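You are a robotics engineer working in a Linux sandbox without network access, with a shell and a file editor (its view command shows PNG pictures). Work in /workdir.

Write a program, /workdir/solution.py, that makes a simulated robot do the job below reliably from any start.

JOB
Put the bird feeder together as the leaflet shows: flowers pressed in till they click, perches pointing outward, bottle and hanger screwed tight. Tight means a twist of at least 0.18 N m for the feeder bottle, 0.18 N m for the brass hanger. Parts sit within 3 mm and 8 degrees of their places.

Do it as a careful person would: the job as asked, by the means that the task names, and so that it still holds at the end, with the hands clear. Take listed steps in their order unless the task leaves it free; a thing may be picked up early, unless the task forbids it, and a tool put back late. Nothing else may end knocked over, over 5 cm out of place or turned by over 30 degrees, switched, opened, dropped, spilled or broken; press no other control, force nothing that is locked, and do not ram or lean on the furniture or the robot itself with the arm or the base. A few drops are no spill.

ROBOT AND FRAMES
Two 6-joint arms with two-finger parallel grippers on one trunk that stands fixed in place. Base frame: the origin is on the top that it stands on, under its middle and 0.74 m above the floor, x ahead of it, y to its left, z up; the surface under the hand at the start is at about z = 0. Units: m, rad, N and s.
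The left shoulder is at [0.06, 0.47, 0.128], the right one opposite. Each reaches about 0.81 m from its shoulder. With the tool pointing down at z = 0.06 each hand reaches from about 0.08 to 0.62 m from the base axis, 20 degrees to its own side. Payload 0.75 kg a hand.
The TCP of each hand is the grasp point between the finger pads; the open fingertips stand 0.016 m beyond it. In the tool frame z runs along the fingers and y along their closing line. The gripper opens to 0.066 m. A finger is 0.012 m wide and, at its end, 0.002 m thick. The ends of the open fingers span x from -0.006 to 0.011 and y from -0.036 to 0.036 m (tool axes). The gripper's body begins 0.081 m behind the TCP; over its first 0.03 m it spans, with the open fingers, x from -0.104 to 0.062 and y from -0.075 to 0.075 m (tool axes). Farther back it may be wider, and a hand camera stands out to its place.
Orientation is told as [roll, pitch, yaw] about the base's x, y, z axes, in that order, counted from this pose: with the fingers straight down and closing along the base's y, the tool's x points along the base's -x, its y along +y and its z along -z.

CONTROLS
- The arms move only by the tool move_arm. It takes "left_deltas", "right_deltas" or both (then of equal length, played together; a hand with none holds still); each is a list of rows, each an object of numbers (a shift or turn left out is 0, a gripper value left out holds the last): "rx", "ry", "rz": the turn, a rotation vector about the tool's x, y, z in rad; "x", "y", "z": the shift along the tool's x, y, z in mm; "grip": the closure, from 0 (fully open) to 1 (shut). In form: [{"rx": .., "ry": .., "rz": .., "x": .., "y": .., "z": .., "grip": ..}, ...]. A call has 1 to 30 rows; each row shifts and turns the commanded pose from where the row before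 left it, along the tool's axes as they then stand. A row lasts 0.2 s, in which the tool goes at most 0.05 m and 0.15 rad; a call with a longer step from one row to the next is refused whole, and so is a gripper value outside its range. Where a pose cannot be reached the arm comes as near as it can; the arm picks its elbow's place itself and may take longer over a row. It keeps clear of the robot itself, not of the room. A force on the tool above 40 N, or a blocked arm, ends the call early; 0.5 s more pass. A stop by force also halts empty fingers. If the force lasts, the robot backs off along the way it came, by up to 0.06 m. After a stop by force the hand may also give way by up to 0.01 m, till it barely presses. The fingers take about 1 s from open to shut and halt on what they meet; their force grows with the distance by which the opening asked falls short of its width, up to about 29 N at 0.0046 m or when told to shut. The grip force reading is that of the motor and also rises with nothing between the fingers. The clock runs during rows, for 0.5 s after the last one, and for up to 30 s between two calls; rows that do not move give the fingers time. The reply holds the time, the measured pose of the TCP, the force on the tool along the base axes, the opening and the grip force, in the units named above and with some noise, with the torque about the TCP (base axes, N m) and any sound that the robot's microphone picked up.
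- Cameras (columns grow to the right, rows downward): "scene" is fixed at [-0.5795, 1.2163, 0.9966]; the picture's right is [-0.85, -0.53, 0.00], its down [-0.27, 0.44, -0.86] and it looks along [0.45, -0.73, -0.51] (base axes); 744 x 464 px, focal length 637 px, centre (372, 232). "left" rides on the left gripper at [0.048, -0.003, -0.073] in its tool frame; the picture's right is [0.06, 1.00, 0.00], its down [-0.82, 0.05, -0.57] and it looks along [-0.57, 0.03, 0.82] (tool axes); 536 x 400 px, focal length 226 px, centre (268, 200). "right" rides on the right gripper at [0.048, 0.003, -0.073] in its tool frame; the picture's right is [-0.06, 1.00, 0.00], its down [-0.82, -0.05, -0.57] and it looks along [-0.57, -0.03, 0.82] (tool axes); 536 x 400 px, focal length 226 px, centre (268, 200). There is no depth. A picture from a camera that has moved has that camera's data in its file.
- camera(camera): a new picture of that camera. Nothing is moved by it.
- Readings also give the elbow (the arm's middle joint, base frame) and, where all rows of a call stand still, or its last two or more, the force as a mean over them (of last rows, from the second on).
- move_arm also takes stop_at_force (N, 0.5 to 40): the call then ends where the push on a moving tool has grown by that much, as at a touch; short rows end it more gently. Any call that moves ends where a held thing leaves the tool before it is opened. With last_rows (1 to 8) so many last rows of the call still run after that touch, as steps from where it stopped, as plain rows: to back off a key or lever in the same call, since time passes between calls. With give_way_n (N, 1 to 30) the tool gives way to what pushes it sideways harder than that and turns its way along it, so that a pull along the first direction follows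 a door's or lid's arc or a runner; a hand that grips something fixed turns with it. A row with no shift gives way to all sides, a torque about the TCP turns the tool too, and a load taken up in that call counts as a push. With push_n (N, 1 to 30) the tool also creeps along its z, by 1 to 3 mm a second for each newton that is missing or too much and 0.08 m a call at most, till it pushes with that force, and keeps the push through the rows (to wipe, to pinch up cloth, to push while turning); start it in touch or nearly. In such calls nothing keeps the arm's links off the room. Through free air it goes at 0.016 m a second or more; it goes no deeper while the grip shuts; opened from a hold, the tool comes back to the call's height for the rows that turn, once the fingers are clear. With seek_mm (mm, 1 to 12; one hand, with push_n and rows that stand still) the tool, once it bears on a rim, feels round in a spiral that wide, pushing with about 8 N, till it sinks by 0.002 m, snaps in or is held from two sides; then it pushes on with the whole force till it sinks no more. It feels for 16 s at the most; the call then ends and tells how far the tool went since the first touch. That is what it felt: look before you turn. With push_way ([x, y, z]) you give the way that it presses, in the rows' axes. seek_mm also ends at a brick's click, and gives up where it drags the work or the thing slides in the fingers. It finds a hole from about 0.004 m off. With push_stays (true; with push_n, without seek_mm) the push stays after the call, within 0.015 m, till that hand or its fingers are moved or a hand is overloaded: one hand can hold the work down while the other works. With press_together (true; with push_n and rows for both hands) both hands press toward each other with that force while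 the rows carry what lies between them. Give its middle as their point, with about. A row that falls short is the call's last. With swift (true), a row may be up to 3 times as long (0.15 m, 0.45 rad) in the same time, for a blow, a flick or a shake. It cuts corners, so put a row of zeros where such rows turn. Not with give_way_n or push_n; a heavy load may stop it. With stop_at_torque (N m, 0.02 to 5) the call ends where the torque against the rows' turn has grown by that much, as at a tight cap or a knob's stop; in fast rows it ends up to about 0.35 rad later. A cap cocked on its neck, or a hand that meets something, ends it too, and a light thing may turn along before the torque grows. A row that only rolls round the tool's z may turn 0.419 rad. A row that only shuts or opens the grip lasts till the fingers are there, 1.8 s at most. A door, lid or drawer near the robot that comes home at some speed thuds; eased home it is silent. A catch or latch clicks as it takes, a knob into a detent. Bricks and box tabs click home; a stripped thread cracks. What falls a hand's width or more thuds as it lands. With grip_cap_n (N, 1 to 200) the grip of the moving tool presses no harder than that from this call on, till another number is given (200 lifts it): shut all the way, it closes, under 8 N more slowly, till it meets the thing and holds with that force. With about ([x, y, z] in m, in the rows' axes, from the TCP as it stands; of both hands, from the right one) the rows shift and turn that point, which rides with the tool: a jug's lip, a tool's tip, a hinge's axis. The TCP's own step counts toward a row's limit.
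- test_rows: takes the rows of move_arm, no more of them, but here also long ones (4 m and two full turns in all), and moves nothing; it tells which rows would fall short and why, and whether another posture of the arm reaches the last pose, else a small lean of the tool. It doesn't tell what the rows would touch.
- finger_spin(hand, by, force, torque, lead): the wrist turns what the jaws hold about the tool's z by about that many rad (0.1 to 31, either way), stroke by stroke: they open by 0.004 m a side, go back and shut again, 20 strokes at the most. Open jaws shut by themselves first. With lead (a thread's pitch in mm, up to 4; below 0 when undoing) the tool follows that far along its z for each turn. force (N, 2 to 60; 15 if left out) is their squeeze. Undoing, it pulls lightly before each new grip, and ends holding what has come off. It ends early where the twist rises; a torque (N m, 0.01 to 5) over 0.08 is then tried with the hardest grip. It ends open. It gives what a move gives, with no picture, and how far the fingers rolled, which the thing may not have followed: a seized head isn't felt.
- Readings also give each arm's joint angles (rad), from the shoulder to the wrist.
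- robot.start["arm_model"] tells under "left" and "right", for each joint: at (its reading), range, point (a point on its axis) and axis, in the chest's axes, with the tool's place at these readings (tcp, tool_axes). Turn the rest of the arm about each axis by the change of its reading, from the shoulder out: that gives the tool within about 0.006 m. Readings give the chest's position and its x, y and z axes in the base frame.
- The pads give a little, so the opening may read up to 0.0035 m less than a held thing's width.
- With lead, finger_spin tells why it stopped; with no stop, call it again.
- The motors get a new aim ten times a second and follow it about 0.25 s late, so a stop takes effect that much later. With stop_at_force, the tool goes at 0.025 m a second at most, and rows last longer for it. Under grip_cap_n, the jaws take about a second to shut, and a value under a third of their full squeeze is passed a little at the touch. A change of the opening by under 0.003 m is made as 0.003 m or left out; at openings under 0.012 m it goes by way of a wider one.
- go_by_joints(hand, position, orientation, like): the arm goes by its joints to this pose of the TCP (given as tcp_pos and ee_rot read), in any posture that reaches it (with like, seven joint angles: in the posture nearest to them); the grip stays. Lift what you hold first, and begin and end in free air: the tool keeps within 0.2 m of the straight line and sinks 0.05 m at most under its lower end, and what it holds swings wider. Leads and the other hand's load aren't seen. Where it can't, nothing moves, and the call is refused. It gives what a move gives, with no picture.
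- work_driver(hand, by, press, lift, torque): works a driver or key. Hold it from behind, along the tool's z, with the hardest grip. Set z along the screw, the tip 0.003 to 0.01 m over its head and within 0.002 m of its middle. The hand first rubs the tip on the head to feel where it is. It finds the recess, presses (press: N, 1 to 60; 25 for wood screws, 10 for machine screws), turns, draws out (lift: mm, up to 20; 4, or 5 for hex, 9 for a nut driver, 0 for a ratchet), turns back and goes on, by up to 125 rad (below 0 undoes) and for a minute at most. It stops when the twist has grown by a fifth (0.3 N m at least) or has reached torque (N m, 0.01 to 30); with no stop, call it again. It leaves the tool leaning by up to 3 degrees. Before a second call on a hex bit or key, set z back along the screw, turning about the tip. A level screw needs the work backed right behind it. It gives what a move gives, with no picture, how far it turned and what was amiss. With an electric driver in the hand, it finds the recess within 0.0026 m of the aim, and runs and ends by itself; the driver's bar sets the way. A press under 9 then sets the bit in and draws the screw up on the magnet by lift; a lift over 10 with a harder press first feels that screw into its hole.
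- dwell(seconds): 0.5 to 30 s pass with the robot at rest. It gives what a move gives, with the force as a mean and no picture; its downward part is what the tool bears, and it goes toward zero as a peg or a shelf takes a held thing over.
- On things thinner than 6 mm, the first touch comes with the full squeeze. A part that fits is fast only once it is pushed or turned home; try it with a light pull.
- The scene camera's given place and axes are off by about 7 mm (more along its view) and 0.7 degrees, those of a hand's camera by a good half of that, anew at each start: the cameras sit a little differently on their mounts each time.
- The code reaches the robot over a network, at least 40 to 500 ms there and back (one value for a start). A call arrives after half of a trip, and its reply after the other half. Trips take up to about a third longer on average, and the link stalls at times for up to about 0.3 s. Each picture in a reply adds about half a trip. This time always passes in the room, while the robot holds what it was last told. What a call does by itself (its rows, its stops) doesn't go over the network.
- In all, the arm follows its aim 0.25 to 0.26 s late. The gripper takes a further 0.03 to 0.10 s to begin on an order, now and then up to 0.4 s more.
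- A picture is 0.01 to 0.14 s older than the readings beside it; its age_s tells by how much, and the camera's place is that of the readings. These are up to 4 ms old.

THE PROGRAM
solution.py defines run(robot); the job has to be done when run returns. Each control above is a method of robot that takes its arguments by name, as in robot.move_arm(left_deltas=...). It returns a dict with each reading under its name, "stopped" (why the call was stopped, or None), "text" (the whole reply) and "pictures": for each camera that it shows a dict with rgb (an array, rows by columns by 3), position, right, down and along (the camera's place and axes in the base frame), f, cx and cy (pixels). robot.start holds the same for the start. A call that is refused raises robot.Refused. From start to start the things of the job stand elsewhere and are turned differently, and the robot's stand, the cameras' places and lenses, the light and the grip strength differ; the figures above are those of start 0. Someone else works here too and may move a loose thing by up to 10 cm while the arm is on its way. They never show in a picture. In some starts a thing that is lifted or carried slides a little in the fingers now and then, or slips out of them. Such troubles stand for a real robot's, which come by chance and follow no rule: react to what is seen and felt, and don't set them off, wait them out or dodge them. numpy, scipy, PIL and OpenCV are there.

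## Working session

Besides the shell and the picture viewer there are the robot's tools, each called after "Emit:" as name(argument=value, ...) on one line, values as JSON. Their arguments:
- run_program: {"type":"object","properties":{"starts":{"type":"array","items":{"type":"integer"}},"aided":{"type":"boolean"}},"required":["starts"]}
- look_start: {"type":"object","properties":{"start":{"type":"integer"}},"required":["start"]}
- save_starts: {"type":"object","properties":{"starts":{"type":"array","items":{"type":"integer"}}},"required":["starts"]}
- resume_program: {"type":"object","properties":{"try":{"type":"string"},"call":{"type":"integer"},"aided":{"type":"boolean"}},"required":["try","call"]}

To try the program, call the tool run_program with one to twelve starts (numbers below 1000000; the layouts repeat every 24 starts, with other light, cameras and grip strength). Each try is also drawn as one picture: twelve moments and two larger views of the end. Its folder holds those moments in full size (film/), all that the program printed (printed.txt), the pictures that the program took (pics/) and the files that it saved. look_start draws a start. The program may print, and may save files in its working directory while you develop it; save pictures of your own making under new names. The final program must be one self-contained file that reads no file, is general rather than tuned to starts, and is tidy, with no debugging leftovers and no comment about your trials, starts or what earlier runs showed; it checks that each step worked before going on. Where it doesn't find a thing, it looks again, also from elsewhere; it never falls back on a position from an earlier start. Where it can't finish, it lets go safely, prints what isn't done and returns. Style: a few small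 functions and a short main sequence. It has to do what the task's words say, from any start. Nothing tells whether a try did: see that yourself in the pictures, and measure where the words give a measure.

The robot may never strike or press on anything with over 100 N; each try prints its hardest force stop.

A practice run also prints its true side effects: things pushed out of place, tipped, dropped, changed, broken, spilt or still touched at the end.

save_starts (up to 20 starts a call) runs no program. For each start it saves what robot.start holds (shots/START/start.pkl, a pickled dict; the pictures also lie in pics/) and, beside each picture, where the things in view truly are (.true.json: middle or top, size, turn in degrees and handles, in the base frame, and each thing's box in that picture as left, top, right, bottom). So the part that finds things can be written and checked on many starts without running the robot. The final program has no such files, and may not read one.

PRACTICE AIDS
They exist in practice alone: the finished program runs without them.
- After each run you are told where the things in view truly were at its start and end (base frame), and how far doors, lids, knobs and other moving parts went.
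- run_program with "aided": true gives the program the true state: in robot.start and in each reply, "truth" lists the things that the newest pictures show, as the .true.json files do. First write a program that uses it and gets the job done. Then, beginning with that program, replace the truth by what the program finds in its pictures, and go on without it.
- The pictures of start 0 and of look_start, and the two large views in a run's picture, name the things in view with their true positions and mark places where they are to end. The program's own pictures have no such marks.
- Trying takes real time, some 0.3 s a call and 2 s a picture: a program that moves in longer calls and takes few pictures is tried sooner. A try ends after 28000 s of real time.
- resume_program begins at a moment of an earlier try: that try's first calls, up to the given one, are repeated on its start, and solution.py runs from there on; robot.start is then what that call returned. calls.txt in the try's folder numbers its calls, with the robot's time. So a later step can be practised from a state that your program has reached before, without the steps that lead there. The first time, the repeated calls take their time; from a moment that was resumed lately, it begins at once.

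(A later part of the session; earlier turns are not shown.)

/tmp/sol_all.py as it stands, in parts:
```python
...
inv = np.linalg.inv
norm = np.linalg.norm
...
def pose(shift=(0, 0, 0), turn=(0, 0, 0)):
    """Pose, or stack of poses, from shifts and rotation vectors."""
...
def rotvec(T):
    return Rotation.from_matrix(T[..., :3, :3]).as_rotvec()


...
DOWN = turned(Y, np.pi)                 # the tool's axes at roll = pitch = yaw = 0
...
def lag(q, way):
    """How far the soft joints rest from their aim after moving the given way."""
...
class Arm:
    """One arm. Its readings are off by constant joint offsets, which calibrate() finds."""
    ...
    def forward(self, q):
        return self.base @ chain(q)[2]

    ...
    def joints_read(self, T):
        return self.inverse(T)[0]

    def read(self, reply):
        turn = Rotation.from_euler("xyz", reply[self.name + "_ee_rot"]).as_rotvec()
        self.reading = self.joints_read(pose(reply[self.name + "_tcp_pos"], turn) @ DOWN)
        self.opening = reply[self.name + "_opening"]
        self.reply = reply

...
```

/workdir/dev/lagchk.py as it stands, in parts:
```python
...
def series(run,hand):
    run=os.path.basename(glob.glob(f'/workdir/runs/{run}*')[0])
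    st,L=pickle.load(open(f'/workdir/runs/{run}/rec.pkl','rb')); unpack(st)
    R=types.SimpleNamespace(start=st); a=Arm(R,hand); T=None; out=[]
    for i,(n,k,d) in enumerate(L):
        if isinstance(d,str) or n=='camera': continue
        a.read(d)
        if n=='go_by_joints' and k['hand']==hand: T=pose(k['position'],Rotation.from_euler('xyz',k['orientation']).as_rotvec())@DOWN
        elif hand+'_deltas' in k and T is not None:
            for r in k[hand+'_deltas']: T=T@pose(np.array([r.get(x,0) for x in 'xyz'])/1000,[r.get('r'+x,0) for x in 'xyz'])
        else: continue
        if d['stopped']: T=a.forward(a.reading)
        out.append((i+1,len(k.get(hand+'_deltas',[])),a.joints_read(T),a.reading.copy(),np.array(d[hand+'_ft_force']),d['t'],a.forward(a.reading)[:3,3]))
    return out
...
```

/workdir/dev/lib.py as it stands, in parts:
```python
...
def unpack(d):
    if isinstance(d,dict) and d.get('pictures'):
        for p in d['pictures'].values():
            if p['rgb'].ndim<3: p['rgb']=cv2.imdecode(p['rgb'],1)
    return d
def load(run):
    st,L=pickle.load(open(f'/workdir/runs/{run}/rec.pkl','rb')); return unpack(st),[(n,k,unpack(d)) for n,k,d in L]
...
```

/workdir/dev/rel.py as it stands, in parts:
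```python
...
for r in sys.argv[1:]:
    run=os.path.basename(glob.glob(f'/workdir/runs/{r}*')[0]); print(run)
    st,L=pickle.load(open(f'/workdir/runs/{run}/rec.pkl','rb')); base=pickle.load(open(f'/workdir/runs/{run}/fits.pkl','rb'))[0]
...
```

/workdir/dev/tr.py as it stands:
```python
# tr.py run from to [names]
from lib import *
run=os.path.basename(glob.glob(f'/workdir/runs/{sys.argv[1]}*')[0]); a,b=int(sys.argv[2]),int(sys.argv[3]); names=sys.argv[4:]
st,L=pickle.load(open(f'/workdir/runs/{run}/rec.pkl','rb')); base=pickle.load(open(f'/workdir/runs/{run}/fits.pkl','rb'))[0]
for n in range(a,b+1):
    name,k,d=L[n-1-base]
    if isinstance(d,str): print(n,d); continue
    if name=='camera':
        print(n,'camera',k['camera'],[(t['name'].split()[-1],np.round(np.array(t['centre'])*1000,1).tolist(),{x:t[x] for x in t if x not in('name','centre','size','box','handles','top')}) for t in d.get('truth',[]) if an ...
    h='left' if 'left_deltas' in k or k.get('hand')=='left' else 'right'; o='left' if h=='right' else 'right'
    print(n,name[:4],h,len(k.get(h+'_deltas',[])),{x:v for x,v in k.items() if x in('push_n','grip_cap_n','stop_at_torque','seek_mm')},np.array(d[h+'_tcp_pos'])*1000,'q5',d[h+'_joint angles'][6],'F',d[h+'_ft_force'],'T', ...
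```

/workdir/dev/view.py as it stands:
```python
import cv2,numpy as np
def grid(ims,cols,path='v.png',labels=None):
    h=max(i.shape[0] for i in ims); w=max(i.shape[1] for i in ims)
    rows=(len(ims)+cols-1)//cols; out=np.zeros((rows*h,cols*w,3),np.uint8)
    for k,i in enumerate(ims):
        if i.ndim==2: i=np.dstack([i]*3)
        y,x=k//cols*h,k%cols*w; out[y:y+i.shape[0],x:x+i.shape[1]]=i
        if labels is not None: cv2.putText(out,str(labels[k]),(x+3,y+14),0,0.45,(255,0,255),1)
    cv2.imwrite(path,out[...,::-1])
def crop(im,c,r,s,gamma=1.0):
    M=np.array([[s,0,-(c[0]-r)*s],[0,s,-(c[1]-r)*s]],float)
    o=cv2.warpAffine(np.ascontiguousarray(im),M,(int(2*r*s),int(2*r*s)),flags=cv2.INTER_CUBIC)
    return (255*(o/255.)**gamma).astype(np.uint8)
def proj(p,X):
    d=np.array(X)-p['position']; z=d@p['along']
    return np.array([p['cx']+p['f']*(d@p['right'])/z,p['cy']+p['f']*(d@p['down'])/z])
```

```bash
cd /workdir/dev; cat > drift.py <<'EOF'
from lagchk import *
def drift(run,hand):
    s=series(run,hand); st=unpack(pickle.load(open(glob.glob(f'/workdir/runs/{run}*')[0]+'/rec.pkl','rb'))[0]); a=Arm(types.SimpleNamespace(start=st),hand)
    out=[]; prev=None
    for n,rows,aim,q,F,t,p in s:
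        if prev is not None and 5<rows<30 and abs(F[2])<8:
            A=a.forward(aim+lag(q,0*q)); B=a.forward(q); out.append((n,*((B-A)[:3,3]*1000),*(rotvec(B@inv(A))*1000)))
        prev=q
    return np.array(out)
if __name__=='__main__':
  for run in sys.argv[1:]:
    for hand in ('left','right'):
        D=drift(run,hand); print(run,hand)
        for c in np.array_split(D,max(len(D)//10,1)): print('  ',int(c[0,0]),int(c[-1,0]),np.median(c[:,1:],0).round(1))
EOF
python drift.py 023_start40 023_start41 023_start38
```

```text
023_start40 left
   3 33 [ 0.4 -0.2 -0.4  1.4  0.   0. ]
   35 74 [-0.6 -0.5 -0.3 -1.8  1.4  0.5]
   77 128 [-0.6 -0.2 -0.8  2.6  1.6 -0.1]
   131 175 [-0.3 -1.1  0.3  1.5  0.8 -0.7]
   177 264 [ 0.6 -2.7  1.8 -1.2 -0.1 -1.1]
   266 348 [-0.4 -3.9  5.  -0.7  1.8  1.2]
   350 393 [-0.2 -3.3  5.7 -0.5 -1.6  2. ]
   395 421 [-1.  -3.   6.   1.5  0.7  1.2]
   438 1036 [-2.2 -3.7  5.4  1.7  1.   0.9]
   1040 1114 [-1.2 -3.6  4.   2.3  0.9  2.5]
   1118 1144 [-2.  -4.4  5.7 -1.4  1.1  4.5]
   1145 1251 [-0.4 -5.   5.9 -0.2 -0.1  1.2]
   1264 1329 [ 0.  -4.1  3.5  2.8  0.4  0. ]
   1332 1377 [-0.3  0.   0.3  0.5 -0.4  1.3]
   1379 1432 [ 0.1  0.7  0.3  0.7 -1.9 -0.5]
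023_start40 right
   14 50 [-0.5 -0.2  0.3 -1.6  0.   1.9]
   52 88 [-0.1 -0.   0.1 -0.7 -1.1  0.6]
   90 226 [ 0.4 -0.1  0.9  0.3 -1.7 -0. ]
   228 474 [ 0.6 -0.6  1.3 -0.9 -3.4  1.9]
   476 516 [ 0.1  0.1  2.2 -0.5 -1.8 -0.2]
   526 576 [-0.6 -0.6  2.4 -1.5 -0.3  1.2]
   595 617 [-1.3 -0.9  1.8  0.3  3.3  1.2]
   618 685 [-0.2 -0.4  2.   0.2  1.  -0.8]
   687 711 [-0.1 -0.5  2.4 -0.1  3.3 -1.5]
   713 784 [ 0.3 -0.6  2.  -1.1  3.9 -1. ]
   786 811 [ 0.5 -0.7  1.8 -1.8  7.2 -1.2]
   812 875 [-0.4  0.5  1.5  1.   8.1 -2.1]
   884 929 [-0.9  0.3  1.6  2.2  8.  -2.2]
   932 970 [-1.2 -0.9  0.2 -1.4  9.9 -5.1]
   974 999 [-1.9 -2.2 -3.4 -0.4 11.  -4.8]
   1023 1159 [ 0.  -1.4  1.  -1.4 10.  -4.1]
   1164 1219 [ 0.7 -1.4 -0.8 -3.2 11.4 -6.3]
   1325 1382 [-0.4 -0.1 -0.3 -1.5  1.1 -1.4]
   1388 1443 [-0.4  0.8 -0.2  1.3  0.9 -1.4]
023_start41 left
   3 38 [ 0.7 -0.3 -0.3  3.  -0.  -1.8]
   41 81 [ 0.8 -0.3 -0.9  0.2 -1.1  1.1]
   84 107 [ 1.5 -0.4 -0.5  3.3 -3.5  1.4]
   108 165 [ 1.1 -0.3 -0.3 -0.4 -1.9  0.5]
   168 186 [ 0.3 -0.7  0.1 -2.9 -0.9  5.1]
   188 317 [ 1.2 -0.7 -0.3  2.  -2.8  2.5]
   319 485 [ 0.5 -0.8  0.4  1.9 -3.6  2.6]
   489 535 [ 0.3  1.8 -0.3  3.4 -4.9  2.7]
   536 567 [-1.5  0.4  1.4  3.3 -4.9  4.7]
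   571 624 [ 0.5 -1.   0.2  0.3 -5.2  6. ]
   626 677 [ 0.3 -1.1  1.3 -2.1 -7.1  1.5]
   680 723 [-0.1 -0.9  0.5 -1.1 -2.4  0.8]
   736 777 [-1.2 -0.1 -0.2 -1.3 -2.2 -0.2]
023_start41 right
   14 54 [ 0.  -0.2  0.4 -1.1  0.   1.4]
   56 247 [-0.8  1.2 -1.4 -0.3  2.9 -0.8]
   250 360 [-0.6  1.4 -0.7  1.6  0.6  0.1]
   362 426 [-1.   1.3 -1.7 -0.1 -0.8  2.9]
   428 683 [-1.7  1.7 -0.4 -0.6 -2.1  1.6]
   686 732 [ 0.5 -0.3  1.   0.4  1.7  0.6]
   735 788 [ 1.  -0.5  0.5  0.9 -0.2  1.4]
023_start38 left
   3 35 [ 0.6 -0.3  0.4  0.7 -0.2  2. ]
   37 80 [ 0.5 -1.3 -0.   0.1  0.5 -0.3]
   82 121 [ 1.  -1.3  0.1  0.3 -1.   1.2]
   141 177 [ 0.7 -0.4 -0.  -0.7 -0.6  4.5]
   179 325 [ 1.4 -1.   0.1 -0.9  2.6  4.5]
   328 396 [ 1.3 -1.2  0.7  0.   0.7  6.6]
   404 442 [ 0.7 -0.6  0.1  2.6  3.4  5.5]
   446 487 [1.1 0.3 1.3 1.1 1.4 6.9]
   491 532 [ 0.6  0.7  2.2  1.5 -1.3  9.5]
   534 576 [ 1.2  0.9  1.8  2.2 -1.4 10.9]
   578 636 [ 2.2 -0.1  0.2  1.9  0.1  1. ]
   638 692 [ 0.7  0.4  1.   0.9 -3.3 -0.2]
   928 1013 [-0.2  0.8  0.   2.  -0.2  0.3]
   1017 1079 [0.3 0.2 0.3 1.9 1.  3.4]
023_start38 right
   14 54 [ 0.4 -0.2 -0.7 -1.8  1.9 -0.1]
   56 265 [ 0.  -0.3 -0.1  1.3 -0.4  0.6]
   268 400 [-0.2 -0.4 -0.5  1.2  2.4  2.5]
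   403 693 [ 0.7 -0.5 -0.  -0.1  1.5  2.2]
   696 718 [ 1.3  0.   0.7  0.7 -0.9  1.5]
   720 738 [ 0.9  0.6  0.3  0.7  0.1 -0.6]
   740 762 [ 1.2  1.4 -0.3  2.  -0.3  1.4]
   764 786 [ 1.7  1.6 -0.5  0.5 -0.6  0.7]
   788 815 [ 1.8  1.7 -1.3  0.2 -0.2  1.2]
   818 838 [ 1.6  1.6 -2.1 -0.9 -0.1  1.2]
   841 863 [ 1.7  2.  -2.4  0.2 -1.9  2.3]
   865 887 [ 1.5  2.4 -2.3 -0.2 -1.8  1.1]
   889 914 [ 1.3  2.4 -2.8  2.3 -2.1  2.7]
   918 956 [ 0.8  2.3 -3.3 -0.4 -0.7  1.2]
   958 1076 [ 0.6  2.5 -3.7 -1.4 -1.2  1.7]
```

```bash
cd /workdir; sed -n '130,136p' runs/023_start40/calls.txt | cut -c1-600; cd dev; python - <<'EOF'
from lib import *
st,L=pickle.load(open('/workdir/runs/023_start40/rec.pkl','rb'))
print(L[130][1]['left_deltas'][:2]); print(L[130][2]['text'])
EOF
```

```text
130 323.0 s move_arm
131 328.2 s move_arm
132 328.4 s camera
133 330.6 s move_arm
134 332.1 s move_arm
135 334.0 s move_arm
136 335.5 s move_arm
[{'x': 1.4561520716683263, 'y': -0.4229136344161555, 'z': 4.184688977710543, 'rx': -0.014629489231116738, 'ry': -0.01672137084079455, 'rz': 0.06970086178093346}, {'x': 1.3905302991715078, 'y': -0.542558974694074, 'z': 4.189174019471276, 'rx': -0.015476648302316143, 'ry': -0.015958273978871486, 'rz': 0.06957843599237958}]
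t: 328.2
left_tcp_pos: [0.3638, 0.0988, 0.0724]
left_ee_rot: [-0.056, 0.267, -0.78]
left_ft_force: [-2.0, 1.5, -2.1]
left_torque: [-0.09, 0.05, 0.0]
left_opening: 0.0389
left_grasp_force: 0.0
left_joint angles: [0.853, 0.689, 0.0, 1.073, 0.075, 1.642, 0.075]
left_elbow: [0.2161, 0.2919, 0.3221]
right_tcp_pos: [0.2934, -0.4681, 0.3041]
right_ee_rot: [0.028, 0.017, -0.04]
right_ft_force: [0.9, 0.3, -0.6]
right_torque: [0.0, -0.05, 0.06]
right_opening: 0.0271
right_grasp_force: 0.2
right_joint angles: [-0.016, -0.374, 0.0, 1.693, 0.03, 1.84, 0.031]
right_elbow: [0.006, -0.469, 0.429]
left joints allow a turn about the tool's z of: [3.142, -2.967]
chest position: [-0.0, 0.0, 0.128]
chest axes: [[1.0, 0.0, 0.0], [0.0, 1.0, 0.0], [0.0, 0.0, 1.0]]
```

```bash
cd /workdir/dev; cat > drift2.py <<'EOF'
from lib import *; from sol import *
def test(run,hand,f,upto):
    st,L=CACHE[run]
    a=Arm(types.SimpleNamespace(start=st),hand); T=None; out=[]
    for i,(n,k,d) in enumerate(L[:upto]):
        if isinstance(d,str) or n=='camera': continue
        if n=='go_by_joints' and k['hand']==hand: T=pose(k['position'],Rotation.from_euler('xyz',k['orientation']).as_rotvec())@DOWN
        elif hand+'_deltas' in k and T is not None:
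            R=np.array([[r.get(x,0) for x in ('x','y','z','rx','ry','rz')] for r in k[hand+'_deltas']],float)
            for M in f(R): T=T@M
            if 5<len(R)<30 and abs(d[hand+'_ft_force'][2])<8:
                a.read(d); q=a.reading; A=a.forward(a.joints_read(T)+lag(q,0*q)); B=a.forward(q); out.append((*((B-A)[:3,3]*1000),*(rotvec(B@inv(A))*1000)))
    o=np.array(out); m=np.array([np.median(c,0) for c in np.array_split(o,len(o)//10)])
    return np.sqrt((m[:,:3]**2).sum(1).mean()).round(2),np.sqrt((m[:,3:]**2).sum(1).mean()).round(2)
CACHE={r:pickle.load(open(f'/workdir/runs/{r}/rec.pkl','rb')) for r in('023_start40','023_start38')}
for r in CACHE: unpack(CACHE[r][0])
def rnd(a,b): return lambda R: pose(np.round(R[:,:3],a)/1000,np.round(R[:,3:],b))
def dead(a,b): return lambda R: pose(R[:,:3]*(norm(R[:,:3],axis=1,keepdims=True)>a)/1000,R[:,3:]*(norm(R[:,3:],axis=1,keepdims=True)>b))
H={'exact':rnd(9,9),'.1,.001':rnd(1,3),'.01,.001':rnd(2,3),'.1,.0001':rnd(1,4),'1,.001':rnd(0,3),'1,x':rnd(0,9),'x,.01':rnd(9,2),'dead.1':dead(.1,.001),'dead.5':dead(.5,0.001)}
for name,f in H.items():
    print(name,[test(r,h,f,u) for r,h,u in(('023_start40','left',1300),('023_start40','right',1300),('023_start38','left',600),('023_start38','right',600))])
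EOF
python drift2.py
```

```text
exact [(np.float64(5.33), np.float64(2.63)), (np.float64(2.07), np.float64(7.06)), (np.float64(1.71), np.float64(6.37)), (np.float64(0.86), np.float64(3.03))]
.1,.001 [(np.float64(7.91), np.float64(23.64)), (np.float64(3.9), np.float64(19.29)), (np.float64(3.61), np.float64(15.54)), (np.float64(1.45), np.float64(6.94))]
.01,.001 [(np.float64(9.72), np.float64(23.61)), (np.float64(4.84), np.float64(19.29)), (np.float64(4.48), np.float64(15.51)), (np.float64(1.99), np.float64(6.95))]
.1,.0001 [(np.float64(3.47), np.float64(3.41)), (np.float64(1.74), np.float64(9.52)), (np.float64(1.38), np.float64(8.53)), (np.float64(1.06), np.float64(2.8))]
1,.001 [(np.float64(31.86), np.float64(23.33)), (np.float64(27.68), np.float64(19.91)), (np.float64(23.88), np.float64(15.62)), (np.float64(7.94), np.float64(6.91))]
1,x [(np.float64(27.4), np.float64(2.74)), (np.float64(28.13), np.float64(7.81)), (np.float64(24.6), np.float64(6.33)), (np.float64(7.03), np.float64(3.09))]
x,.01 [(np.float64(59.44), np.float64(260.68)), (np.float64(28.36), np.float64(220.25)), (np.float64(30.94), np.float64(165.3)), (np.float64(20.25), np.float64(67.88))]
dead.1 [(np.float64(6.29), np.float64(6.01)), (np.float64(2.79), np.float64(9.5)), (np.float64(2.09), np.float64(9.75)), (np.float64(1.19), np.float64(2.02))]
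dead.5 [(np.float64(6.4), np.float64(6.01)), (np.float64(2.97), np.float64(9.5)), (np.float64(1.92), np.float64(9.75)), (np.float64(1.19), np.float64(2.02))]
```

```bash
cd /workdir/dev; cat > drift3.py <<'EOF'
from lib import *; from sol import *
def test(run,hand,f,g,upto):
    st,L=CACHE[run]
    a=Arm(types.SimpleNamespace(start=st),hand); T=None; out=[]
    for i,(n,k,d) in enumerate(L[:upto]):
        if isinstance(d,str) or n=='camera': continue
        if n=='go_by_joints' and k['hand']==hand: T=pose(k['position'],Rotation.from_euler('xyz',k['orientation']).as_rotvec())@DOWN
        elif hand+'_deltas' in k and T is not None:
            R=np.array([[r.get(x,0) for x in ('x','y','z','rx','ry','rz')] for r in k[hand+'_deltas']],float)
            for M in f(R): T=T@M
            T=g(T)
            if 5<len(R)<30 and abs(d[hand+'_ft_force'][2])<8:
                a.read(d); q=a.reading; A=a.forward(a.joints_read(T)+lag(q,0*q)); B=a.forward(q); out.append((*((B-A)[:3,3]*1000),*(rotvec(B@inv(A))*1000)))
    o=np.array(out); m=np.array([np.median(c,0) for c in np.array_split(o,len(o)//10)])
    return float(np.sqrt((m[:,:3]**2).sum(1).mean()).round(2)),float(np.sqrt((m[:,3:]**2).sum(1).mean()).round(2))
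CACHE={r:pickle.load(open(f'/workdir/runs/{r}/rec.pkl','rb')) for r in('023_start40','023_start38')}
for r in CACHE: unpack(CACHE[r][0])
def rnd(a,b): return lambda R: pose(np.round(R[:,:3],a)/1000,np.round(R[:,3:],b))
def ab(a,b): return lambda T: pose(T[:3,3].round(a),Rotation.from_euler('xyz',Rotation.from_matrix((T@DOWN)[:3,:3]).as_euler('xyz').round(b)).as_rotvec())@DOWN
I=lambda T:T
H={'abs4,3':(rnd(9,9),ab(4,3)),'abs4,4':(rnd(9,9),ab(4,4)),'abs5,3':(rnd(9,9),ab(5,3)),'abs4,9':(rnd(9,9),ab(4,9)),'1,9':(rnd(1,9),I),'1,5':(rnd(1,5),I),'2,4':(rnd(2,4),I)}
for name,(f,g) in H.items():
    print(name,[test(r,h,f,g,u) for r,h,u in(('023_start40','left',1300),('023_start40','right',1300),('023_start38','left',600),('023_start38','right',600))])
EOF
python drift3.py
```

```text
abs4,3 [(6.38, 10.9), (3.38, 23.73), (1.64, 5.53), (0.98, 3.76)]
abs4,4 [(5.12, 2.37), (3.34, 9.65), (1.71, 7.82), (1.1, 2.79)]
abs5,3 [(6.56, 10.92), (3.8, 23.72), (1.55, 5.53), (1.16, 3.76)]
abs4,9 [(5.25, 2.62), (2.49, 7.12), (1.96, 6.38), (0.94, 3.05)]
1,9 [(3.19, 2.62), (1.41, 7.06), (1.08, 6.38), (0.92, 3.04)]
1,5 [(3.18, 2.6), (1.41, 7.1), (1.06, 6.31), (0.93, 3.0)]
2,4 [(5.64, 3.4), (2.27, 9.52), (1.84, 8.53), (0.88, 2.8)]
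```

```bash
cd /workdir/dev; cat > sinks.py <<'EOF'
from lagchk import *
import re
run=os.path.basename(glob.glob(f'/workdir/runs/{sys.argv[1]}*')[0]); want=sys.argv[2]
S_={h:series(run,h) for h in('left','right')}
kind=hand=None
for l in open(f'/workdir/runs/{run}/out.txt'):
    w=l.split()
    if w[1]=='pick': kind,hand=w[2],w[3]
    if w[1]=='lined': a=int(w[0][1:]); la=l.split('lined')[1].strip()
    if w[1]=='lower' and kind==want:
        b=int(w[0][1:]); rows=[r for r in S_[hand] if a<=r[0]<=b]; end=np.array(re.findall(r'-?\d+\.\d*',l.split('lower')[1])[:3],float)
        print(a,hand,'lined',la,'end',end)
        print('     z',' '.join('%5.1f'%((r[6]-rows[-1][6])[2]*1000+end[2]) for r in rows))
        print('     F',' '.join('%5.1f'%r[4][2] for r in rows))
        print('     d',' '.join('%5.1f'%(norm((r[6]-rows[0][6])[:2])*1000) for r in rows))
EOF
python sinks.py 023_start41 perch; python sinks.py 023_start38 perch
```

```text
264 right lined [-0.37 -0.11  0.33] end [-0.82 -0.43 10.3 ]
     z  19.3  15.8  14.4  12.5  10.7  10.6  10.3
     F  -1.0   5.7   5.8   5.7   7.9  11.8  16.2
     d   0.0   0.5   0.8   1.3   0.7   0.7   0.6
274 right lined [-0.27 -0.66 -1.01] end [-0.48 -0.53 11.36]
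     z  18.0  14.0  12.1  11.8  11.4
     F  -1.5   5.6   6.6  10.3  10.5
     d   0.0   0.2   0.5   0.2   0.1
290 right lined [0.12 1.05 0.43] end [0.27 0.29 0.98]
     z  19.4  16.7  12.6  12.3  11.4   9.0   6.9   4.4   1.9   1.0
     F  -1.1   7.0   0.3   6.7   6.0   5.9   6.5   6.2   5.9   9.0
     d   0.0   0.7   0.5   0.5   0.6   1.3   1.3   1.4   1.6   1.6
323 left lined [ 0.09 -0.47  0.52] end [ 0.17 -1.22 11.97]
     z  19.5  17.0  15.1  12.5  12.3  12.0
     F  -3.1   4.2   5.3   4.8   8.5  11.5
     d   0.0   0.9   1.3   0.6   0.6   0.6
336 left lined [-0.09  0.2   0.91] end [ 0.61 -0.22  1.  ]
     z  19.9  16.0  14.3  12.8  12.0  11.6  10.9   5.2   3.3   2.5   1.5   1.1   1.0
     F  -2.5   7.0   5.3   6.5   8.8  11.2  15.0   6.4   8.1   8.2  10.4  13.9  16.5
     d   0.0   0.2   0.2   0.2   0.3   0.2   0.5   0.8   0.7   0.8   0.9   0.8   0.8
374 right lined [-0.27 -0.67 -0.48] end [-1.54 -0.67  9.42]
     z  18.5  14.6  12.6  10.7   9.5   9.5   9.4
     F  -0.9   5.1   4.8   7.0   6.8  10.3  10.9
     d   0.0   0.7   0.9   1.1   1.2   1.2   1.1
389 right lined [-0.47 -0.09  1.16] end [-2.77 -0.23  9.88]
     z  20.2  16.4  14.5  11.2  10.0   9.9   9.9
     F  -1.6   5.8   5.8   6.4   6.9   7.6  11.7
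     d   0.0   1.8   1.8   2.0   2.1   2.1   2.1
407 right lined [-0.6  -0.53  0.3 ] end [ 2.57 -0.03  0.29]
     z  19.2  12.8  12.0  10.9   9.3   9.0   4.6   3.5   0.3
     F   0.5   2.1   4.6   7.0   7.4   9.6   7.0   6.5   5.1
     d   0.0   0.2   0.1   0.2   1.4   1.7   1.8   2.0   2.1
445 right lined [-1.62  1.24 -5.71] end [-1.    1.84 10.66]
     z  13.3  10.9  10.8  10.7
     F   0.1   8.6  11.5  10.8
     d   0.0   0.5   0.5   0.7
458 right lined [-0.15 -0.28 -0.96] end [ 2.2  -0.07  0.82]
     z  18.0  15.0  11.7  10.4   9.3   8.4   8.0   2.9   0.8
     F  -1.2   5.8   5.8   5.3   6.3   4.1   9.2   6.3   5.8
     d   0.0   0.1   0.2   0.1   0.9   1.6   2.0   2.3   2.2
233 right lined [-0.43  0.27  0.64] end [1.28 1.28 9.13]
     z  19.6  16.4  13.7  12.6  11.4  10.7   9.9   9.2   9.1
     F  -0.4   6.4   4.5   5.3   6.2   8.6  14.4  15.6  15.4
     d   0.0   0.9   0.9   0.1   0.3   0.6   1.6   2.0   2.0
249 right lined [-0.06 -0.76 -0.2 ] end [ 0.96 -0.17  0.08]
     z  18.8  16.3  14.3  12.1  10.9   7.8   6.0   3.8   1.7   0.1
     F  -3.1   6.4   6.1   6.0   7.7   5.5   6.5   6.2   7.0   6.0
     d   0.0   0.3   0.4   0.7   0.7   1.4   1.4   1.5   1.4   1.4
282 right lined [ 0.42 -0.07  0.87] end [ 1.57 -1.36  7.99]
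     z  19.9  17.3  14.9  13.1  10.6   9.1   8.7   8.1   8.0
     F  -3.8   5.4   4.7   6.9   5.9   8.2  12.4  14.5  15.3
     d   0.0   0.5   1.2   0.9   1.0   0.9   0.9   1.5   1.6
297 right lined [-0.05 -0.1   0.98] end [ 1.89 -0.28 -0.89]
     z  19.9  16.9  15.2  12.8  11.0   8.3   7.3   5.2   3.1   1.2  -0.9
     F  -1.5   5.8   6.5   5.7   6.4   4.2   6.1   6.9   7.3   6.6   6.7
     d   0.0   1.0   0.9   1.2   1.1   1.6   1.7   1.7   1.6   1.7   1.7
333 left lined [ 0.15  0.61 -0.25] end [ 0.12  0.61 11.43]
     z  18.8  14.3  12.9  12.2  11.8  11.4
     F  -3.4   1.8   3.4   5.6  10.0  11.9
     d   0.0   0.6   0.2   0.4   0.2   0.2
343 left lined [-0.32 -0.41  0.18] end [-0.09 -0.45 11.49]
     z  19.2  15.4  13.9  13.0  12.1  11.8  11.5
     F  -4.1   3.6   5.9   6.7  10.3  11.5  16.8
     d   0.0   0.3   0.9   1.2   0.4   0.2   0.2
355 left lined [0.44 0.18 1.33] end [ 0.08 -0.06 10.98]
     z  20.4  16.9  15.2  14.2  11.9  11.5  11.0
     F  -0.3   3.6   5.5   5.5   6.7   8.6  10.8
     d   0.0   1.1   1.1   1.3   1.8   1.6   1.6
370 left lined [ 0.61 -0.23  0.62] end [ 0.1   0.72 11.71]
     z  19.7  16.1  14.4  12.5  12.2  11.7
     F  -1.1   3.2   3.3   5.7   9.5  14.2
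     d   0.0   0.1   0.1   0.7   0.6   0.1
380 left lined [ 0.51 -0.11  1.2 ] end [-0.29 -1.02 11.45]
     z  20.3  16.6  15.9  14.5  12.9  12.3  11.8  11.4
     F  -0.7   4.0   5.7   5.5   7.2  10.6  13.9  17.3
     d   0.0   0.5   0.7   0.9   1.5   1.0   0.7   0.3
413 left lined [0.36 0.18 0.13] end [0.43 0.23 2.26]
     z  19.2  16.0  14.6  13.1  12.3  11.6   7.6   6.1   4.8   4.2   3.6   3.2   2.4   2.3
     F  -1.0   1.0   3.9   5.1   6.5  10.9   6.8   6.4   6.8  10.0  13.8  17.2  20.0  22.3
     d   0.0   0.5   0.3   0.4   1.1   0.4   0.3   0.2   0.4   0.4   0.2   0.3   0.2   0.1
459 left lined [-0.1   0.71  1.09] end [ 0.08 -0.16  0.41]
     z  20.1  17.5  15.6  14.0  10.9   8.7   8.2   6.4   4.2   1.7   0.4
     F  -0.9   4.8   6.3   6.0   6.0   5.6   6.2   6.9   6.5   5.4   5.9
     d   0.0   1.0   1.3   1.3   1.3   0.5   0.6   0.9   1.5   0.8   0.8
```

```bash
cd /workdir/dev; cat > cap.py <<'EOF'
from lagchk import *
import re
num=lambda s:np.array(re.findall(r'-?\d+\.\d*',s),float)
want,rim=sys.argv[1],float(sys.argv[2])
for r in sys.argv[3:]:
    run=os.path.basename(glob.glob(f'/workdir/runs/{r}*')[0]); S_={h:series(run,h) for h in('left','right')}
    st,L=pickle.load(open(f'/workdir/runs/{run}/rec.pkl','rb')); kind=None
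    for l in open(f'/workdir/runs/{run}/out.txt'):
        w=l.split()
        if len(w)<2: continue
        if w[1]=='plan': goal=num(l[l.rindex('['):])[:2]; tl=l.split('tilts')[1].split()[:2]
        if w[1]=='pick': kind,hand=w[2],w[3]
        if w[1]=='lined': a=int(w[0][1:]); la=num(l.split('lined')[1])
        if w[1]=='lower' and kind==want:
            b=int(w[0][1:]); rows=[r for r in S_[hand] if a<=r[0]<=b]; end=num(l.split('lower')[1])[:3]
            c=[t['centre'] for n,k,d in L[:a] if n=='camera' for t in d['truth'] if 'dish' in t['name']][-1]
            u=goal-np.array(c[:2])*1000; u/=norm(u); M=np.array([u,[-u[1],u[0]]])
            P=np.array([np.r_[M@(r[6]-rows[-1][6])[:2]*1000,(r[6]-rows[-1][6])[2]*1000]+end for r in rows])
            i=np.argmax(P[:,2]<rim+.6)
            print(run[-7:],a,hand,tl,'start',P[0].round(1),'contact',P[i].round(1),'end',end.round(1),'OK' if end[2]<4 else '')
EOF
python cap.py perch 12.3 023_start41 023_start38 023_start40
```

```text
start41 264 right ['26', '1'] start [-0.4  0.  19.3] contact [-1.3 -1.  12.5] end [-0.8 -0.4 10.3] 
start41 274 right ['26', '1'] start [-0.3 -0.5 18. ] contact [-0.  -0.9 12.1] end [-0.5 -0.5 11.4] 
start41 290 right ['26', '1'] start [ 1.5  1.3 19.4] contact [ 1.3  1.7 12.6] end [0.3 0.3 1. ] OK
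start41 323 left ['12', '15'] start [ 0.1 -0.6 19.5] contact [-0.1 -1.2 12.5] end [ 0.2 -1.2 12. ] 
start41 336 left ['12', '15'] start [-0.1  0.2 19.9] contact [-0.3  0.3 12.8] end [ 0.6 -0.2  1. ] OK
start41 374 right ['25', '0'] start [-0.5 -0.4 18.5] contact [-0.9 -1.3 12.6] end [-1.5 -0.7  9.4] 
start41 389 right ['25', '0'] start [-0.7  0.1 20.2] contact [-2.4 -0.9 11.2] end [-2.8 -0.2  9.9] 
start41 407 right ['25', '0'] start [ 0.6 -0.7 19.2] contact [ 0.5 -0.5 12.8] end [ 2.6 -0.   0.3] OK
start41 445 right ['10', '15'] start [-1.4  1.3 13.3] contact [-1.9  1.4 10.9] end [-1.   1.8 10.7] 
start41 458 right ['10', '15'] start [ 0.  -0.4 18. ] contact [ 0.  -0.7 11.7] end [ 2.2 -0.1  0.8] OK
start38 233 right ['26', '0'] start [-0.5  0.3 19.6] contact [-0.4  0.4 12.6] end [1.3 1.3 9.1] 
start38 249 right ['26', '0'] start [-0.2 -0.9 18.8] contact [-0.4 -0.2 12.1] end [ 1.  -0.2  0.1] OK
start38 282 right ['25', '0'] start [ 0.3 -0.3 19.9] contact [ 1.2 -0.8 10.6] end [ 1.6 -1.4  8. ] 
start38 297 right ['25', '0'] start [ 0.2 -0.5 19.9] contact [ 1.4 -0.8 12.8] end [ 1.9 -0.3 -0.9] OK
start38 333 left ['11', '15'] start [ 0.3  0.6 18.8] contact [ 0.   0.4 12.2] end [ 0.1  0.6 11.4] 
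start38 343 left ['11', '15'] start [-0.3 -0.4 19.2] contact [-0.7 -0.4 12.1] end [-0.1 -0.4 11.5] 
start38 355 left ['11', '15'] start [ 1.7  0.1 20.4] contact [-0.1  0.2 11.9] end [ 0.1 -0.1 11. ] 
start38 370 left ['11', '15'] start [ 0.2  0.8 19.7] contact [-0.4  1.  12.5] end [ 0.1  0.7 11.7] 
start38 380 left ['11', '15'] start [ 0.  -1.1 20.3] contact [-1.5 -0.9 12.9] end [-0.3 -1.  11.4] 
start38 413 left ['11', '15'] start [ 0.4  0.1 19.2] contact [-0.7  0.1 12.3] end [0.4 0.2 2.3] OK
start38 459 left ['42', '15'] start [-0.1  0.6 20.1] contact [ 0.7 -0.5 10.9] end [ 0.1 -0.2  0.4] OK
start40 481 right ['26', '0'] start [ 0.5 -0.3 20.4] contact [ 0.3  0.4 12.3] end [ 0.  -0.1  0.6] OK
start40 517 right ['26', '0'] start [-0.9 -0.1 20.6] contact [-1.8 -0.8 12. ] end [-2.2 -1.  11.7] 
start40 530 right ['26', '0'] start [-0.3 -0.6 19.9] contact [-1.2 -1.7 11.8] end [-0.5 -3.2  9.3] 
start40 546 right ['26', '0'] start [ 1.4  0.1 20.3] contact [ 1.2 -0.1 11.9] end [ 0.6 -0.8 11.5] 
start40 560 right ['26', '0'] start [-0.4  0.5 20.5] contact [-0.5  0.3 11.7] end [-0.3  0.4  8.8] 
start40 580 right ['26', '0'] start [-0.3 -1.7 20.1] contact [ 0.2 -1.8 12.6] end [ 0.5 -4.8  8.1] 
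start40 624 right ['25', '0'] start [-0.5  0.1 19.6] contact [-0.8  0.1 12.2] end [-1.  -0.3 11.7] 
start40 639 right ['25', '0'] start [-0.3 -0.4 19.3] contact [-0.  -0.2 12.2] end [-0.8 -0.8 11.9] 
start40 654 right ['25', '0'] start [ 1.9 -0.2 20.3] contact [ 2.  -0.1 12.1] end [ 2.  -0.1 12. ] 
start40 667 right ['25', '0'] start [-0.2  0.9 19.8] contact [-0.4  0.6 12.3] end [-0.6  0.2 11.6] 
start40 677 right ['25', '0'] start [-0.9 -0.7 19.9] contact [-0.7 -0.5 12.4] end [-1.4 -0.9 12.1] 
start40 717 right ['27', '0'] start [ 0.8 -0.5 19.1] contact [ 0.5 -1.3 12.7] end [ 0.2 -1.8 11.8] 
start40 727 right ['27', '0'] start [ 0.1 -0.2 20.3] contact [ 0.1  0.  12.3] end [-0.3 -0.6 12. ] 
start40 742 right ['27', '0'] start [ 1.3  0.  20.2] contact [ 1.  -0.4 12.3] end [ 1.2 -1.  11.3] 
start40 754 right ['27', '0'] start [-0.3  1.3 20.5] contact [-0.2  1.7 12.6] end [-0.7  2.2 10.5] 
start40 774 right ['27', '0'] start [-0.4 -1.2 20.3] contact [-1.3 -2.2 12.5] end [-0.9 -3.9 10.5] 
start40 817 right ['25', '0'] start [ 0.3 -0.9 18.8] contact [ 0.3 -1.  12.5] end [ 0.3 -1.2 11.7] 
start40 827 right ['25', '0'] start [ 0.8 -0.4 19. ] contact [ 1.1 -0.4 11.8] end [ 0.8 -1.1 11.1] 
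start40 838 right ['25', '0'] start [ 1.8 -0.2 19.7] contact [ 2.  -0.5 12. ] end [ 1.8 -1.1 11.1] 
start40 850 right ['25', '0'] start [ 0.2  0.9 19.5] contact [ 0.7  0.6 11.6] end [ 0.5  0.5 11. ] 
start40 860 right ['25', '0'] start [-0.7 -0.8 19.4] contact [-0.2 -1.2 11.9] end [-0.  -1.8 10.9] 
start40 895 right ['25', '0'] start [ 0.3  0.1 18.2] contact [ 0.8  0.1 12.5] end [ 0.6 -0.3 12.3] 
start40 903 right ['25', '0'] start [ 0.5 -0.2 19.9] contact [ 1.6  0.3 12.5] end [ 0.9 -0.8 12.2] 
start40 915 right ['25', '0'] start [ 1.8 -1.3 19.7] contact [ 2.6 -1.6 12.3] end [ 1.5 -0.4  0.4] OK
start40 949 right ['25', '0'] start [ 0.3  0.8 19.2] contact [-0.9  2.4 12.2] end [-0.6  0.6  0.6] OK
start40 1009 right ['26', '0'] start [-0.5  0.3 18.7] contact [-1.5 -0.9 11.3] end [ 0.  -0.5 -0.5] OK
```

```bash
cd /workdir/dev; python tr.py 023_start40 512 935 dish perch | grep camera | python -c "
import sys,re
for l in sys.stdin:
    n=l.split()[0]; L=eval(l[l.index('['):])
    print(n,[(a,c,d['yaw'],d['tilt']) for a,c,d in L if a=='dish' or (abs(c[0]-175)<20 and abs(c[1]+72)<20)])
"; grep " dish \[" ../runs/023_start40/out.txt | awk -F'[# ]' '$2>510 && $2<935'; python show.py 023_start40 515 624 813 912 927 930 s=1.2 n=3
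```

```text
515 [('dish', [247.0, -25.0, 22.0], -145.0, 0), ('perch', [170.0, -77.0, 53.0], -146.0, 1)]
527 [('dish', [247.0, -25.0, 22.0], -146.0, 0), ('perch', [167.0, -72.0, 54.0], -149.0, 2)]
542 [('dish', [248.0, -25.0, 22.0], -146.0, 0), ('perch', [166.0, -77.0, 54.0], -146.0, 2)]
556 [('dish', [248.0, -25.0, 22.0], -146.0, 0), ('perch', [167.0, -72.0, 54.0], -149.0, 2)]
572 [('dish', [249.0, -27.0, 22.0], -148.0, 0), ('perch', [169.0, -75.0, 36.0], -148.0, 2)]
575 [('dish', [249.0, -27.0, 22.0], -148.0, 0), ('perch', [165.0, -70.0, 54.0], -151.0, 2)]
593 [('dish', [249.0, -28.0, 25.0], -150.0, 3), ('perch', [165.0, -67.0, 37.0], -152.0, 2)]
596 [('dish', [250.0, -28.0, 22.0], -150.0, 0)]
603 [('dish', [250.0, -28.0, 22.0], -150.0, 0)]
605 [('dish', [250.0, -28.0, 22.0], -150.0, 0)]
609 [('dish', [250.0, -28.0, 22.0], -150.0, 0)]
619 [('dish', [250.0, -28.0, 22.0], -150.0, 0), ('perch', [168.0, -74.0, 53.0], -151.0, 1)]
633 [('dish', [250.0, -28.0, 22.0], -151.0, 0), ('perch', [166.0, -70.0, 53.0], -153.0, 1)]
648 [('dish', [250.0, -28.0, 22.0], -151.0, 0), ('perch', [164.0, -70.0, 54.0], -153.0, 1)]
663 [('dish', [251.0, -28.0, 22.0], -151.0, 0), ('perch', [166.0, -70.0, 53.0], -153.0, 1)]
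676 [('dish', [251.0, -28.0, 22.0], -151.0, 0), ('perch', [165.0, -70.0, 52.0], -154.0, 1)]
686 [('dish', [251.0, -28.0, 22.0], -151.0, 0)]
693 [('dish', [251.0, -28.0, 22.0], -151.0, 0)]
695 [('dish', [251.0, -28.0, 22.0], -151.0, 0)]
700 [('dish', [251.0, -28.0, 22.0], -151.0, 0)]
712 [('dish', [251.0, -28.0, 22.0], -151.0, 0), ('perch', [167.0, -74.0, 53.0], -151.0, 1)]
726 [('dish', [251.0, -28.0, 22.0], -151.0, 0), ('perch', [165.0, -70.0, 53.0], -154.0, 1)]
737 [('dish', [251.0, -29.0, 22.0], -152.0, 0), ('perch', [165.0, -70.0, 54.0], -154.0, 1)]
752 [('dish', [251.0, -29.0, 22.0], -152.0, 0), ('perch', [167.0, -71.0, 53.0], -154.0, 1)]
765 [('dish', [251.0, -29.0, 22.0], -152.0, 0), ('perch', [167.0, -67.0, 54.0], -154.0, 1)]
787 [('dish', [252.0, -29.0, 22.0], -153.0, 0)]
794 [('dish', [252.0, -29.0, 22.0], -153.0, 0)]
798 [('dish', [252.0, -29.0, 22.0], -153.0, 0)]
803 [('dish', [252.0, -29.0, 22.0], -153.0, 0)]
813 [('dish', [252.0, -29.0, 22.0], -153.0, 0), ('perch', [168.0, -71.0, 51.0], -153.0, 1)]
825 [('dish', [252.0, -29.0, 22.0], -153.0, 0), ('perch', [165.0, -68.0, 52.0], -155.0, 1)]
836 [('dish', [252.0, -30.0, 22.0], -153.0, 0), ('perch', [165.0, -68.0, 52.0], -155.0, 1)]
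847 [('dish', [252.0, -30.0, 22.0], -154.0, 0), ('perch', [166.0, -68.0, 53.0], -156.0, 1)]
859 [('dish', [252.0, -30.0, 22.0], -155.0, 0), ('perch', [166.0, -66.0, 53.0], -156.0, 1)]
869 [('dish', [252.0, -30.0, 22.0], -155.0, 0)]
876 [('dish', [252.0, -30.0, 22.0], -155.0, 0)]
880 [('dish', [252.0, -30.0, 22.0], -155.0, 0)]
885 [('dish', [252.0, -30.0, 22.0], -155.0, 0)]
893 [('dish', [252.0, -30.0, 22.0], -155.0, 0), ('perch', [166.0, -70.0, 52.0], -156.0, 1)]
902 [('dish', [252.0, -31.0, 22.0], -155.0, 0), ('perch', [165.0, -65.0, 53.0], -157.0, 1)]
912 [('dish', [253.0, -31.0, 22.0], -155.0, 0), ('perch', [163.0, -68.0, 52.0], -157.0, 1)]
927 [('dish', [252.0, -33.0, 22.0], -157.0, 0), ('perch', [165.0, -70.0, 26.0], -155.0, 1)]
930 [('dish', [252.0, -33.0, 22.0], -157.0, 0), ('perch', [165.0, -70.0, 25.0], -155.0, 3)]
933 [('dish', [252.0, -33.0, 22.0], -157.0, 0), ('perch', [165.0, -70.0, 25.0], -155.0, 3)]
#515 dish [0.63 0.3  0.57] [-0.21 -0.06 -3.27] 0.55 130
#527 dish [-0.17  0.34 -0.29] [-1.53  0.26  2.66] 0.52 136
#542 dish [ 0.43 -0.85  0.25] [ 1.53 -0.17 -3.39] 0.56 139
#556 dish [ 0.09 -0.22 -0.17] [-0.75  0.1   1.66] 0.5 128
#572 dish [-0.04 -1.73  0.12] [ 0.77 -0.1  -3.67] 0.57 130
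#575 dish [ 0.23 -0.21  0.14] [ 0.03 -0.02 -0.1 ] 0.59 144
#593 dish [-1.64 -1.08  0.14] [-0.05 -0.45 -1.6 ] 0.36 79
#619 dish [0.38 0.23 0.4 ] [-0.13 -0.16 -2.77] 0.55 130
#633 dish [ 0.02 -0.21  0.01] [ 0.02  0.01 -0.22] 0.58 138
#648 dish [ 0.08  0.17 -0.16] [-0.    0.04 -0.06] 0.53 131
#663 dish [ 0.1  -0.37  0.06] [ 0.02 -0.04 -0.29] 0.57 136
#676 dish [-0.   -0.2  -0.09] [-0.01 -0.02 -0.26] 0.57 139
#712 dish [0.37 0.74 0.27] [-0.04 -0.15 -2.48] 0.53 125
#726 dish [-0.07 -0.31  0.03] [ 0.03 -0.02 -0.25] 0.56 133
#737 dish [ 0.08 -0.05 -0.14] [-0.    0.04 -0.03] 0.53 130
#752 dish [ 0.1  -0.09  0.02] [ 0.02 -0.09 -0.3 ] 0.57 135
#765 dish [-0.01 -0.42 -0.  ] [-0.    0.01 -0.55] 0.59 140
#813 dish [0.53 0.35 0.19] [-0.26 -0.14 -2.51] 0.56 127
#825 dish [-0.03  0.02  0.06] [-0.03  0.18  0.19] 0.52 123
#836 dish [ 0.08 -0.28  0.02] [ 0.01  0.02 -0.11] 0.52 123
#847 dish [ 0.25 -0.29  0.05] [ 0.01 -0.06 -0.44] 0.54 125
#859 dish [-0.17 -0.46 -0.01] [ 0.05 -0.06 -1.04] 0.56 132
#893 dish [0.39 0.24 0.52] [-0.23 -0.13 -2.14] 0.55 126
#902 dish [ 0.   -0.05 -0.11] [0.01 0.07 0.07] 0.56 134
#912 dish [-0.12  0.29  0.07] [-1.57  0.15  2.35] 0.54 133
#927 dish [-1.44 -1.6   0.22] [ 1.5  -0.34 -4.05] 0.56 111
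```

View /workdir/v.png

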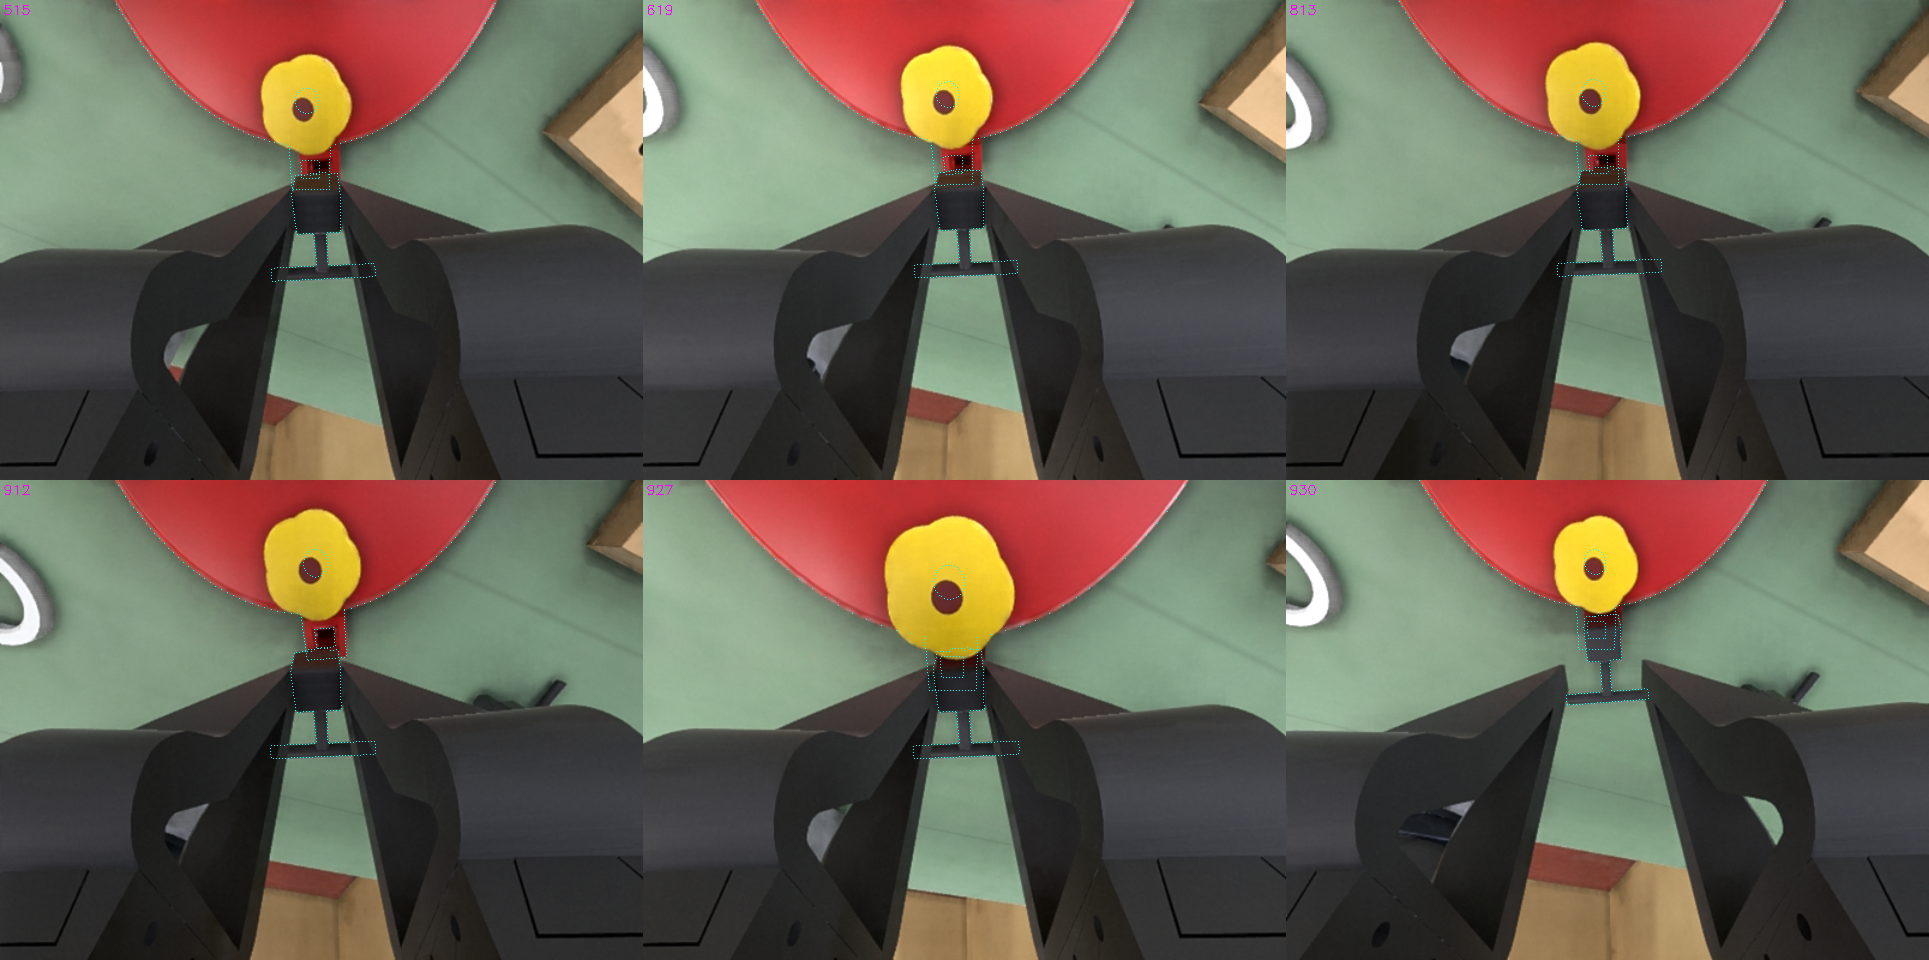

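```bash
cd /workdir/dev; grep -E " dish \[|held" ../runs/023_start38/out.txt | awk -F'[# ]' '$2>315 && $2<432'; python tr.py 023_start38 328 432 dish perch | grep camera | python -c "
import sys,re
for l in sys.stdin:
    n=l.split()[0]; L=eval(l[l.index('['):])
    print(n,[(a,c,d['yaw'],d['tilt']) for a,c,d in L if a=='dish' or (abs(c[0]-250)<20 and abs(c[1]-135)<20)])
"; python show.py 023_start38 332 342 353 412 428 431 r=90 c=268,170 n=3 s=3.4
```

```text
#330 held perch [0.02 0.35 1.27] [ 0.09  0.04 -0.04] q 0.87 158 161 open 0.0148
#330 dish [0.44 0.14 0.71] [-0.26 -0.5   0.07] 0.66 114
#341 held perch [-0.01  0.03 -0.01] [ 0.09  0.04 -0.03] q 0.86 157 159 open 0.0148
#341 dish [-0.08 -0.   -0.01] [-0.03  0.01 -0.06] 0.67 116
#352 held perch [-0.01  0.02  0.04] [ 0.07  0.06 -0.01] q 0.87 159 161 open 0.0148
#352 dish [-0.01  0.09  0.25] [-0.02  0.01  0.  ] 0.65 112
#364 held perch [ 0.01  0.01 -0.18] [ 0.07  0.04 -0.01] q 0.85 155 156 open 0.0148
#364 dish [ 0.05 -0.04 -0.24] [ 0.03 -0.01  0.02] 0.66 115
#378 held perch [-0.03  0.02  0.24] [0.06 0.04 0.01] q 0.86 158 159 open 0.0148
#378 dish [ 0.01 -0.07  0.15] [0.03 0.03 0.01] 0.65 117
#390 held perch [-0.03  0.1   3.9 ] [ 0.01 -0.1  -0.02] q 0.78 139 146 open 0.0148
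#411 held perch [0.41 0.38 0.23] [ 0.1   0.14 -0.23] q 0.86 159 161 open 0.0148
#411 dish [-0.11  1.05 -0.48] [-0.03 -0.1  -0.08] 0.66 112
#428 held perch [-0.04  0.06  0.33] [ 0.12  0.07 -0.08] q 0.86 159 160 open 0.0148
#428 dish [-0.09 -0.96  0.7 ] [-0.   -0.14  0.04] 0.62 115
330 [('dish', [294.0, 57.0, 22.0], -60.0, 0), ('perch', [248.0, 136.0, 48.0], 120.0, 1)]
341 [('dish', [294.0, 57.0, 22.0], -60.0, 0), ('perch', [249.0, 136.0, 49.0], 120.0, 0)]
352 [('dish', [294.0, 57.0, 22.0], -60.0, 0), ('perch', [248.0, 137.0, 50.0], 120.0, 0)]
364 [('dish', [294.0, 57.0, 22.0], -60.0, 0), ('perch', [249.0, 135.0, 50.0], 120.0, 0)]
378 [('dish', [294.0, 57.0, 22.0], -60.0, 0), ('perch', [250.0, 137.0, 50.0], 120.0, 1)]
390 [('dish', [294.0, 57.0, 22.0], -60.0, 0)]
397 [('dish', [294.0, 57.0, 22.0], -60.0, 0)]
401 [('dish', [294.0, 57.0, 22.0], -60.0, 0)]
405 [('dish', [294.0, 57.0, 22.0], -60.0, 0)]
411 [('dish', [294.0, 57.0, 22.0], -60.0, 0), ('perch', [247.0, 138.0, 52.0], 120.0, 1)]
428 [('dish', [294.0, 57.0, 22.0], -60.0, 0), ('perch', [247.0, 139.0, 28.0], 120.0, 2)]
431 [('dish', [294.0, 57.0, 22.0], -60.0, 0), ('perch', [247.0, 139.0, 25.0], 120.0, 5)]
```

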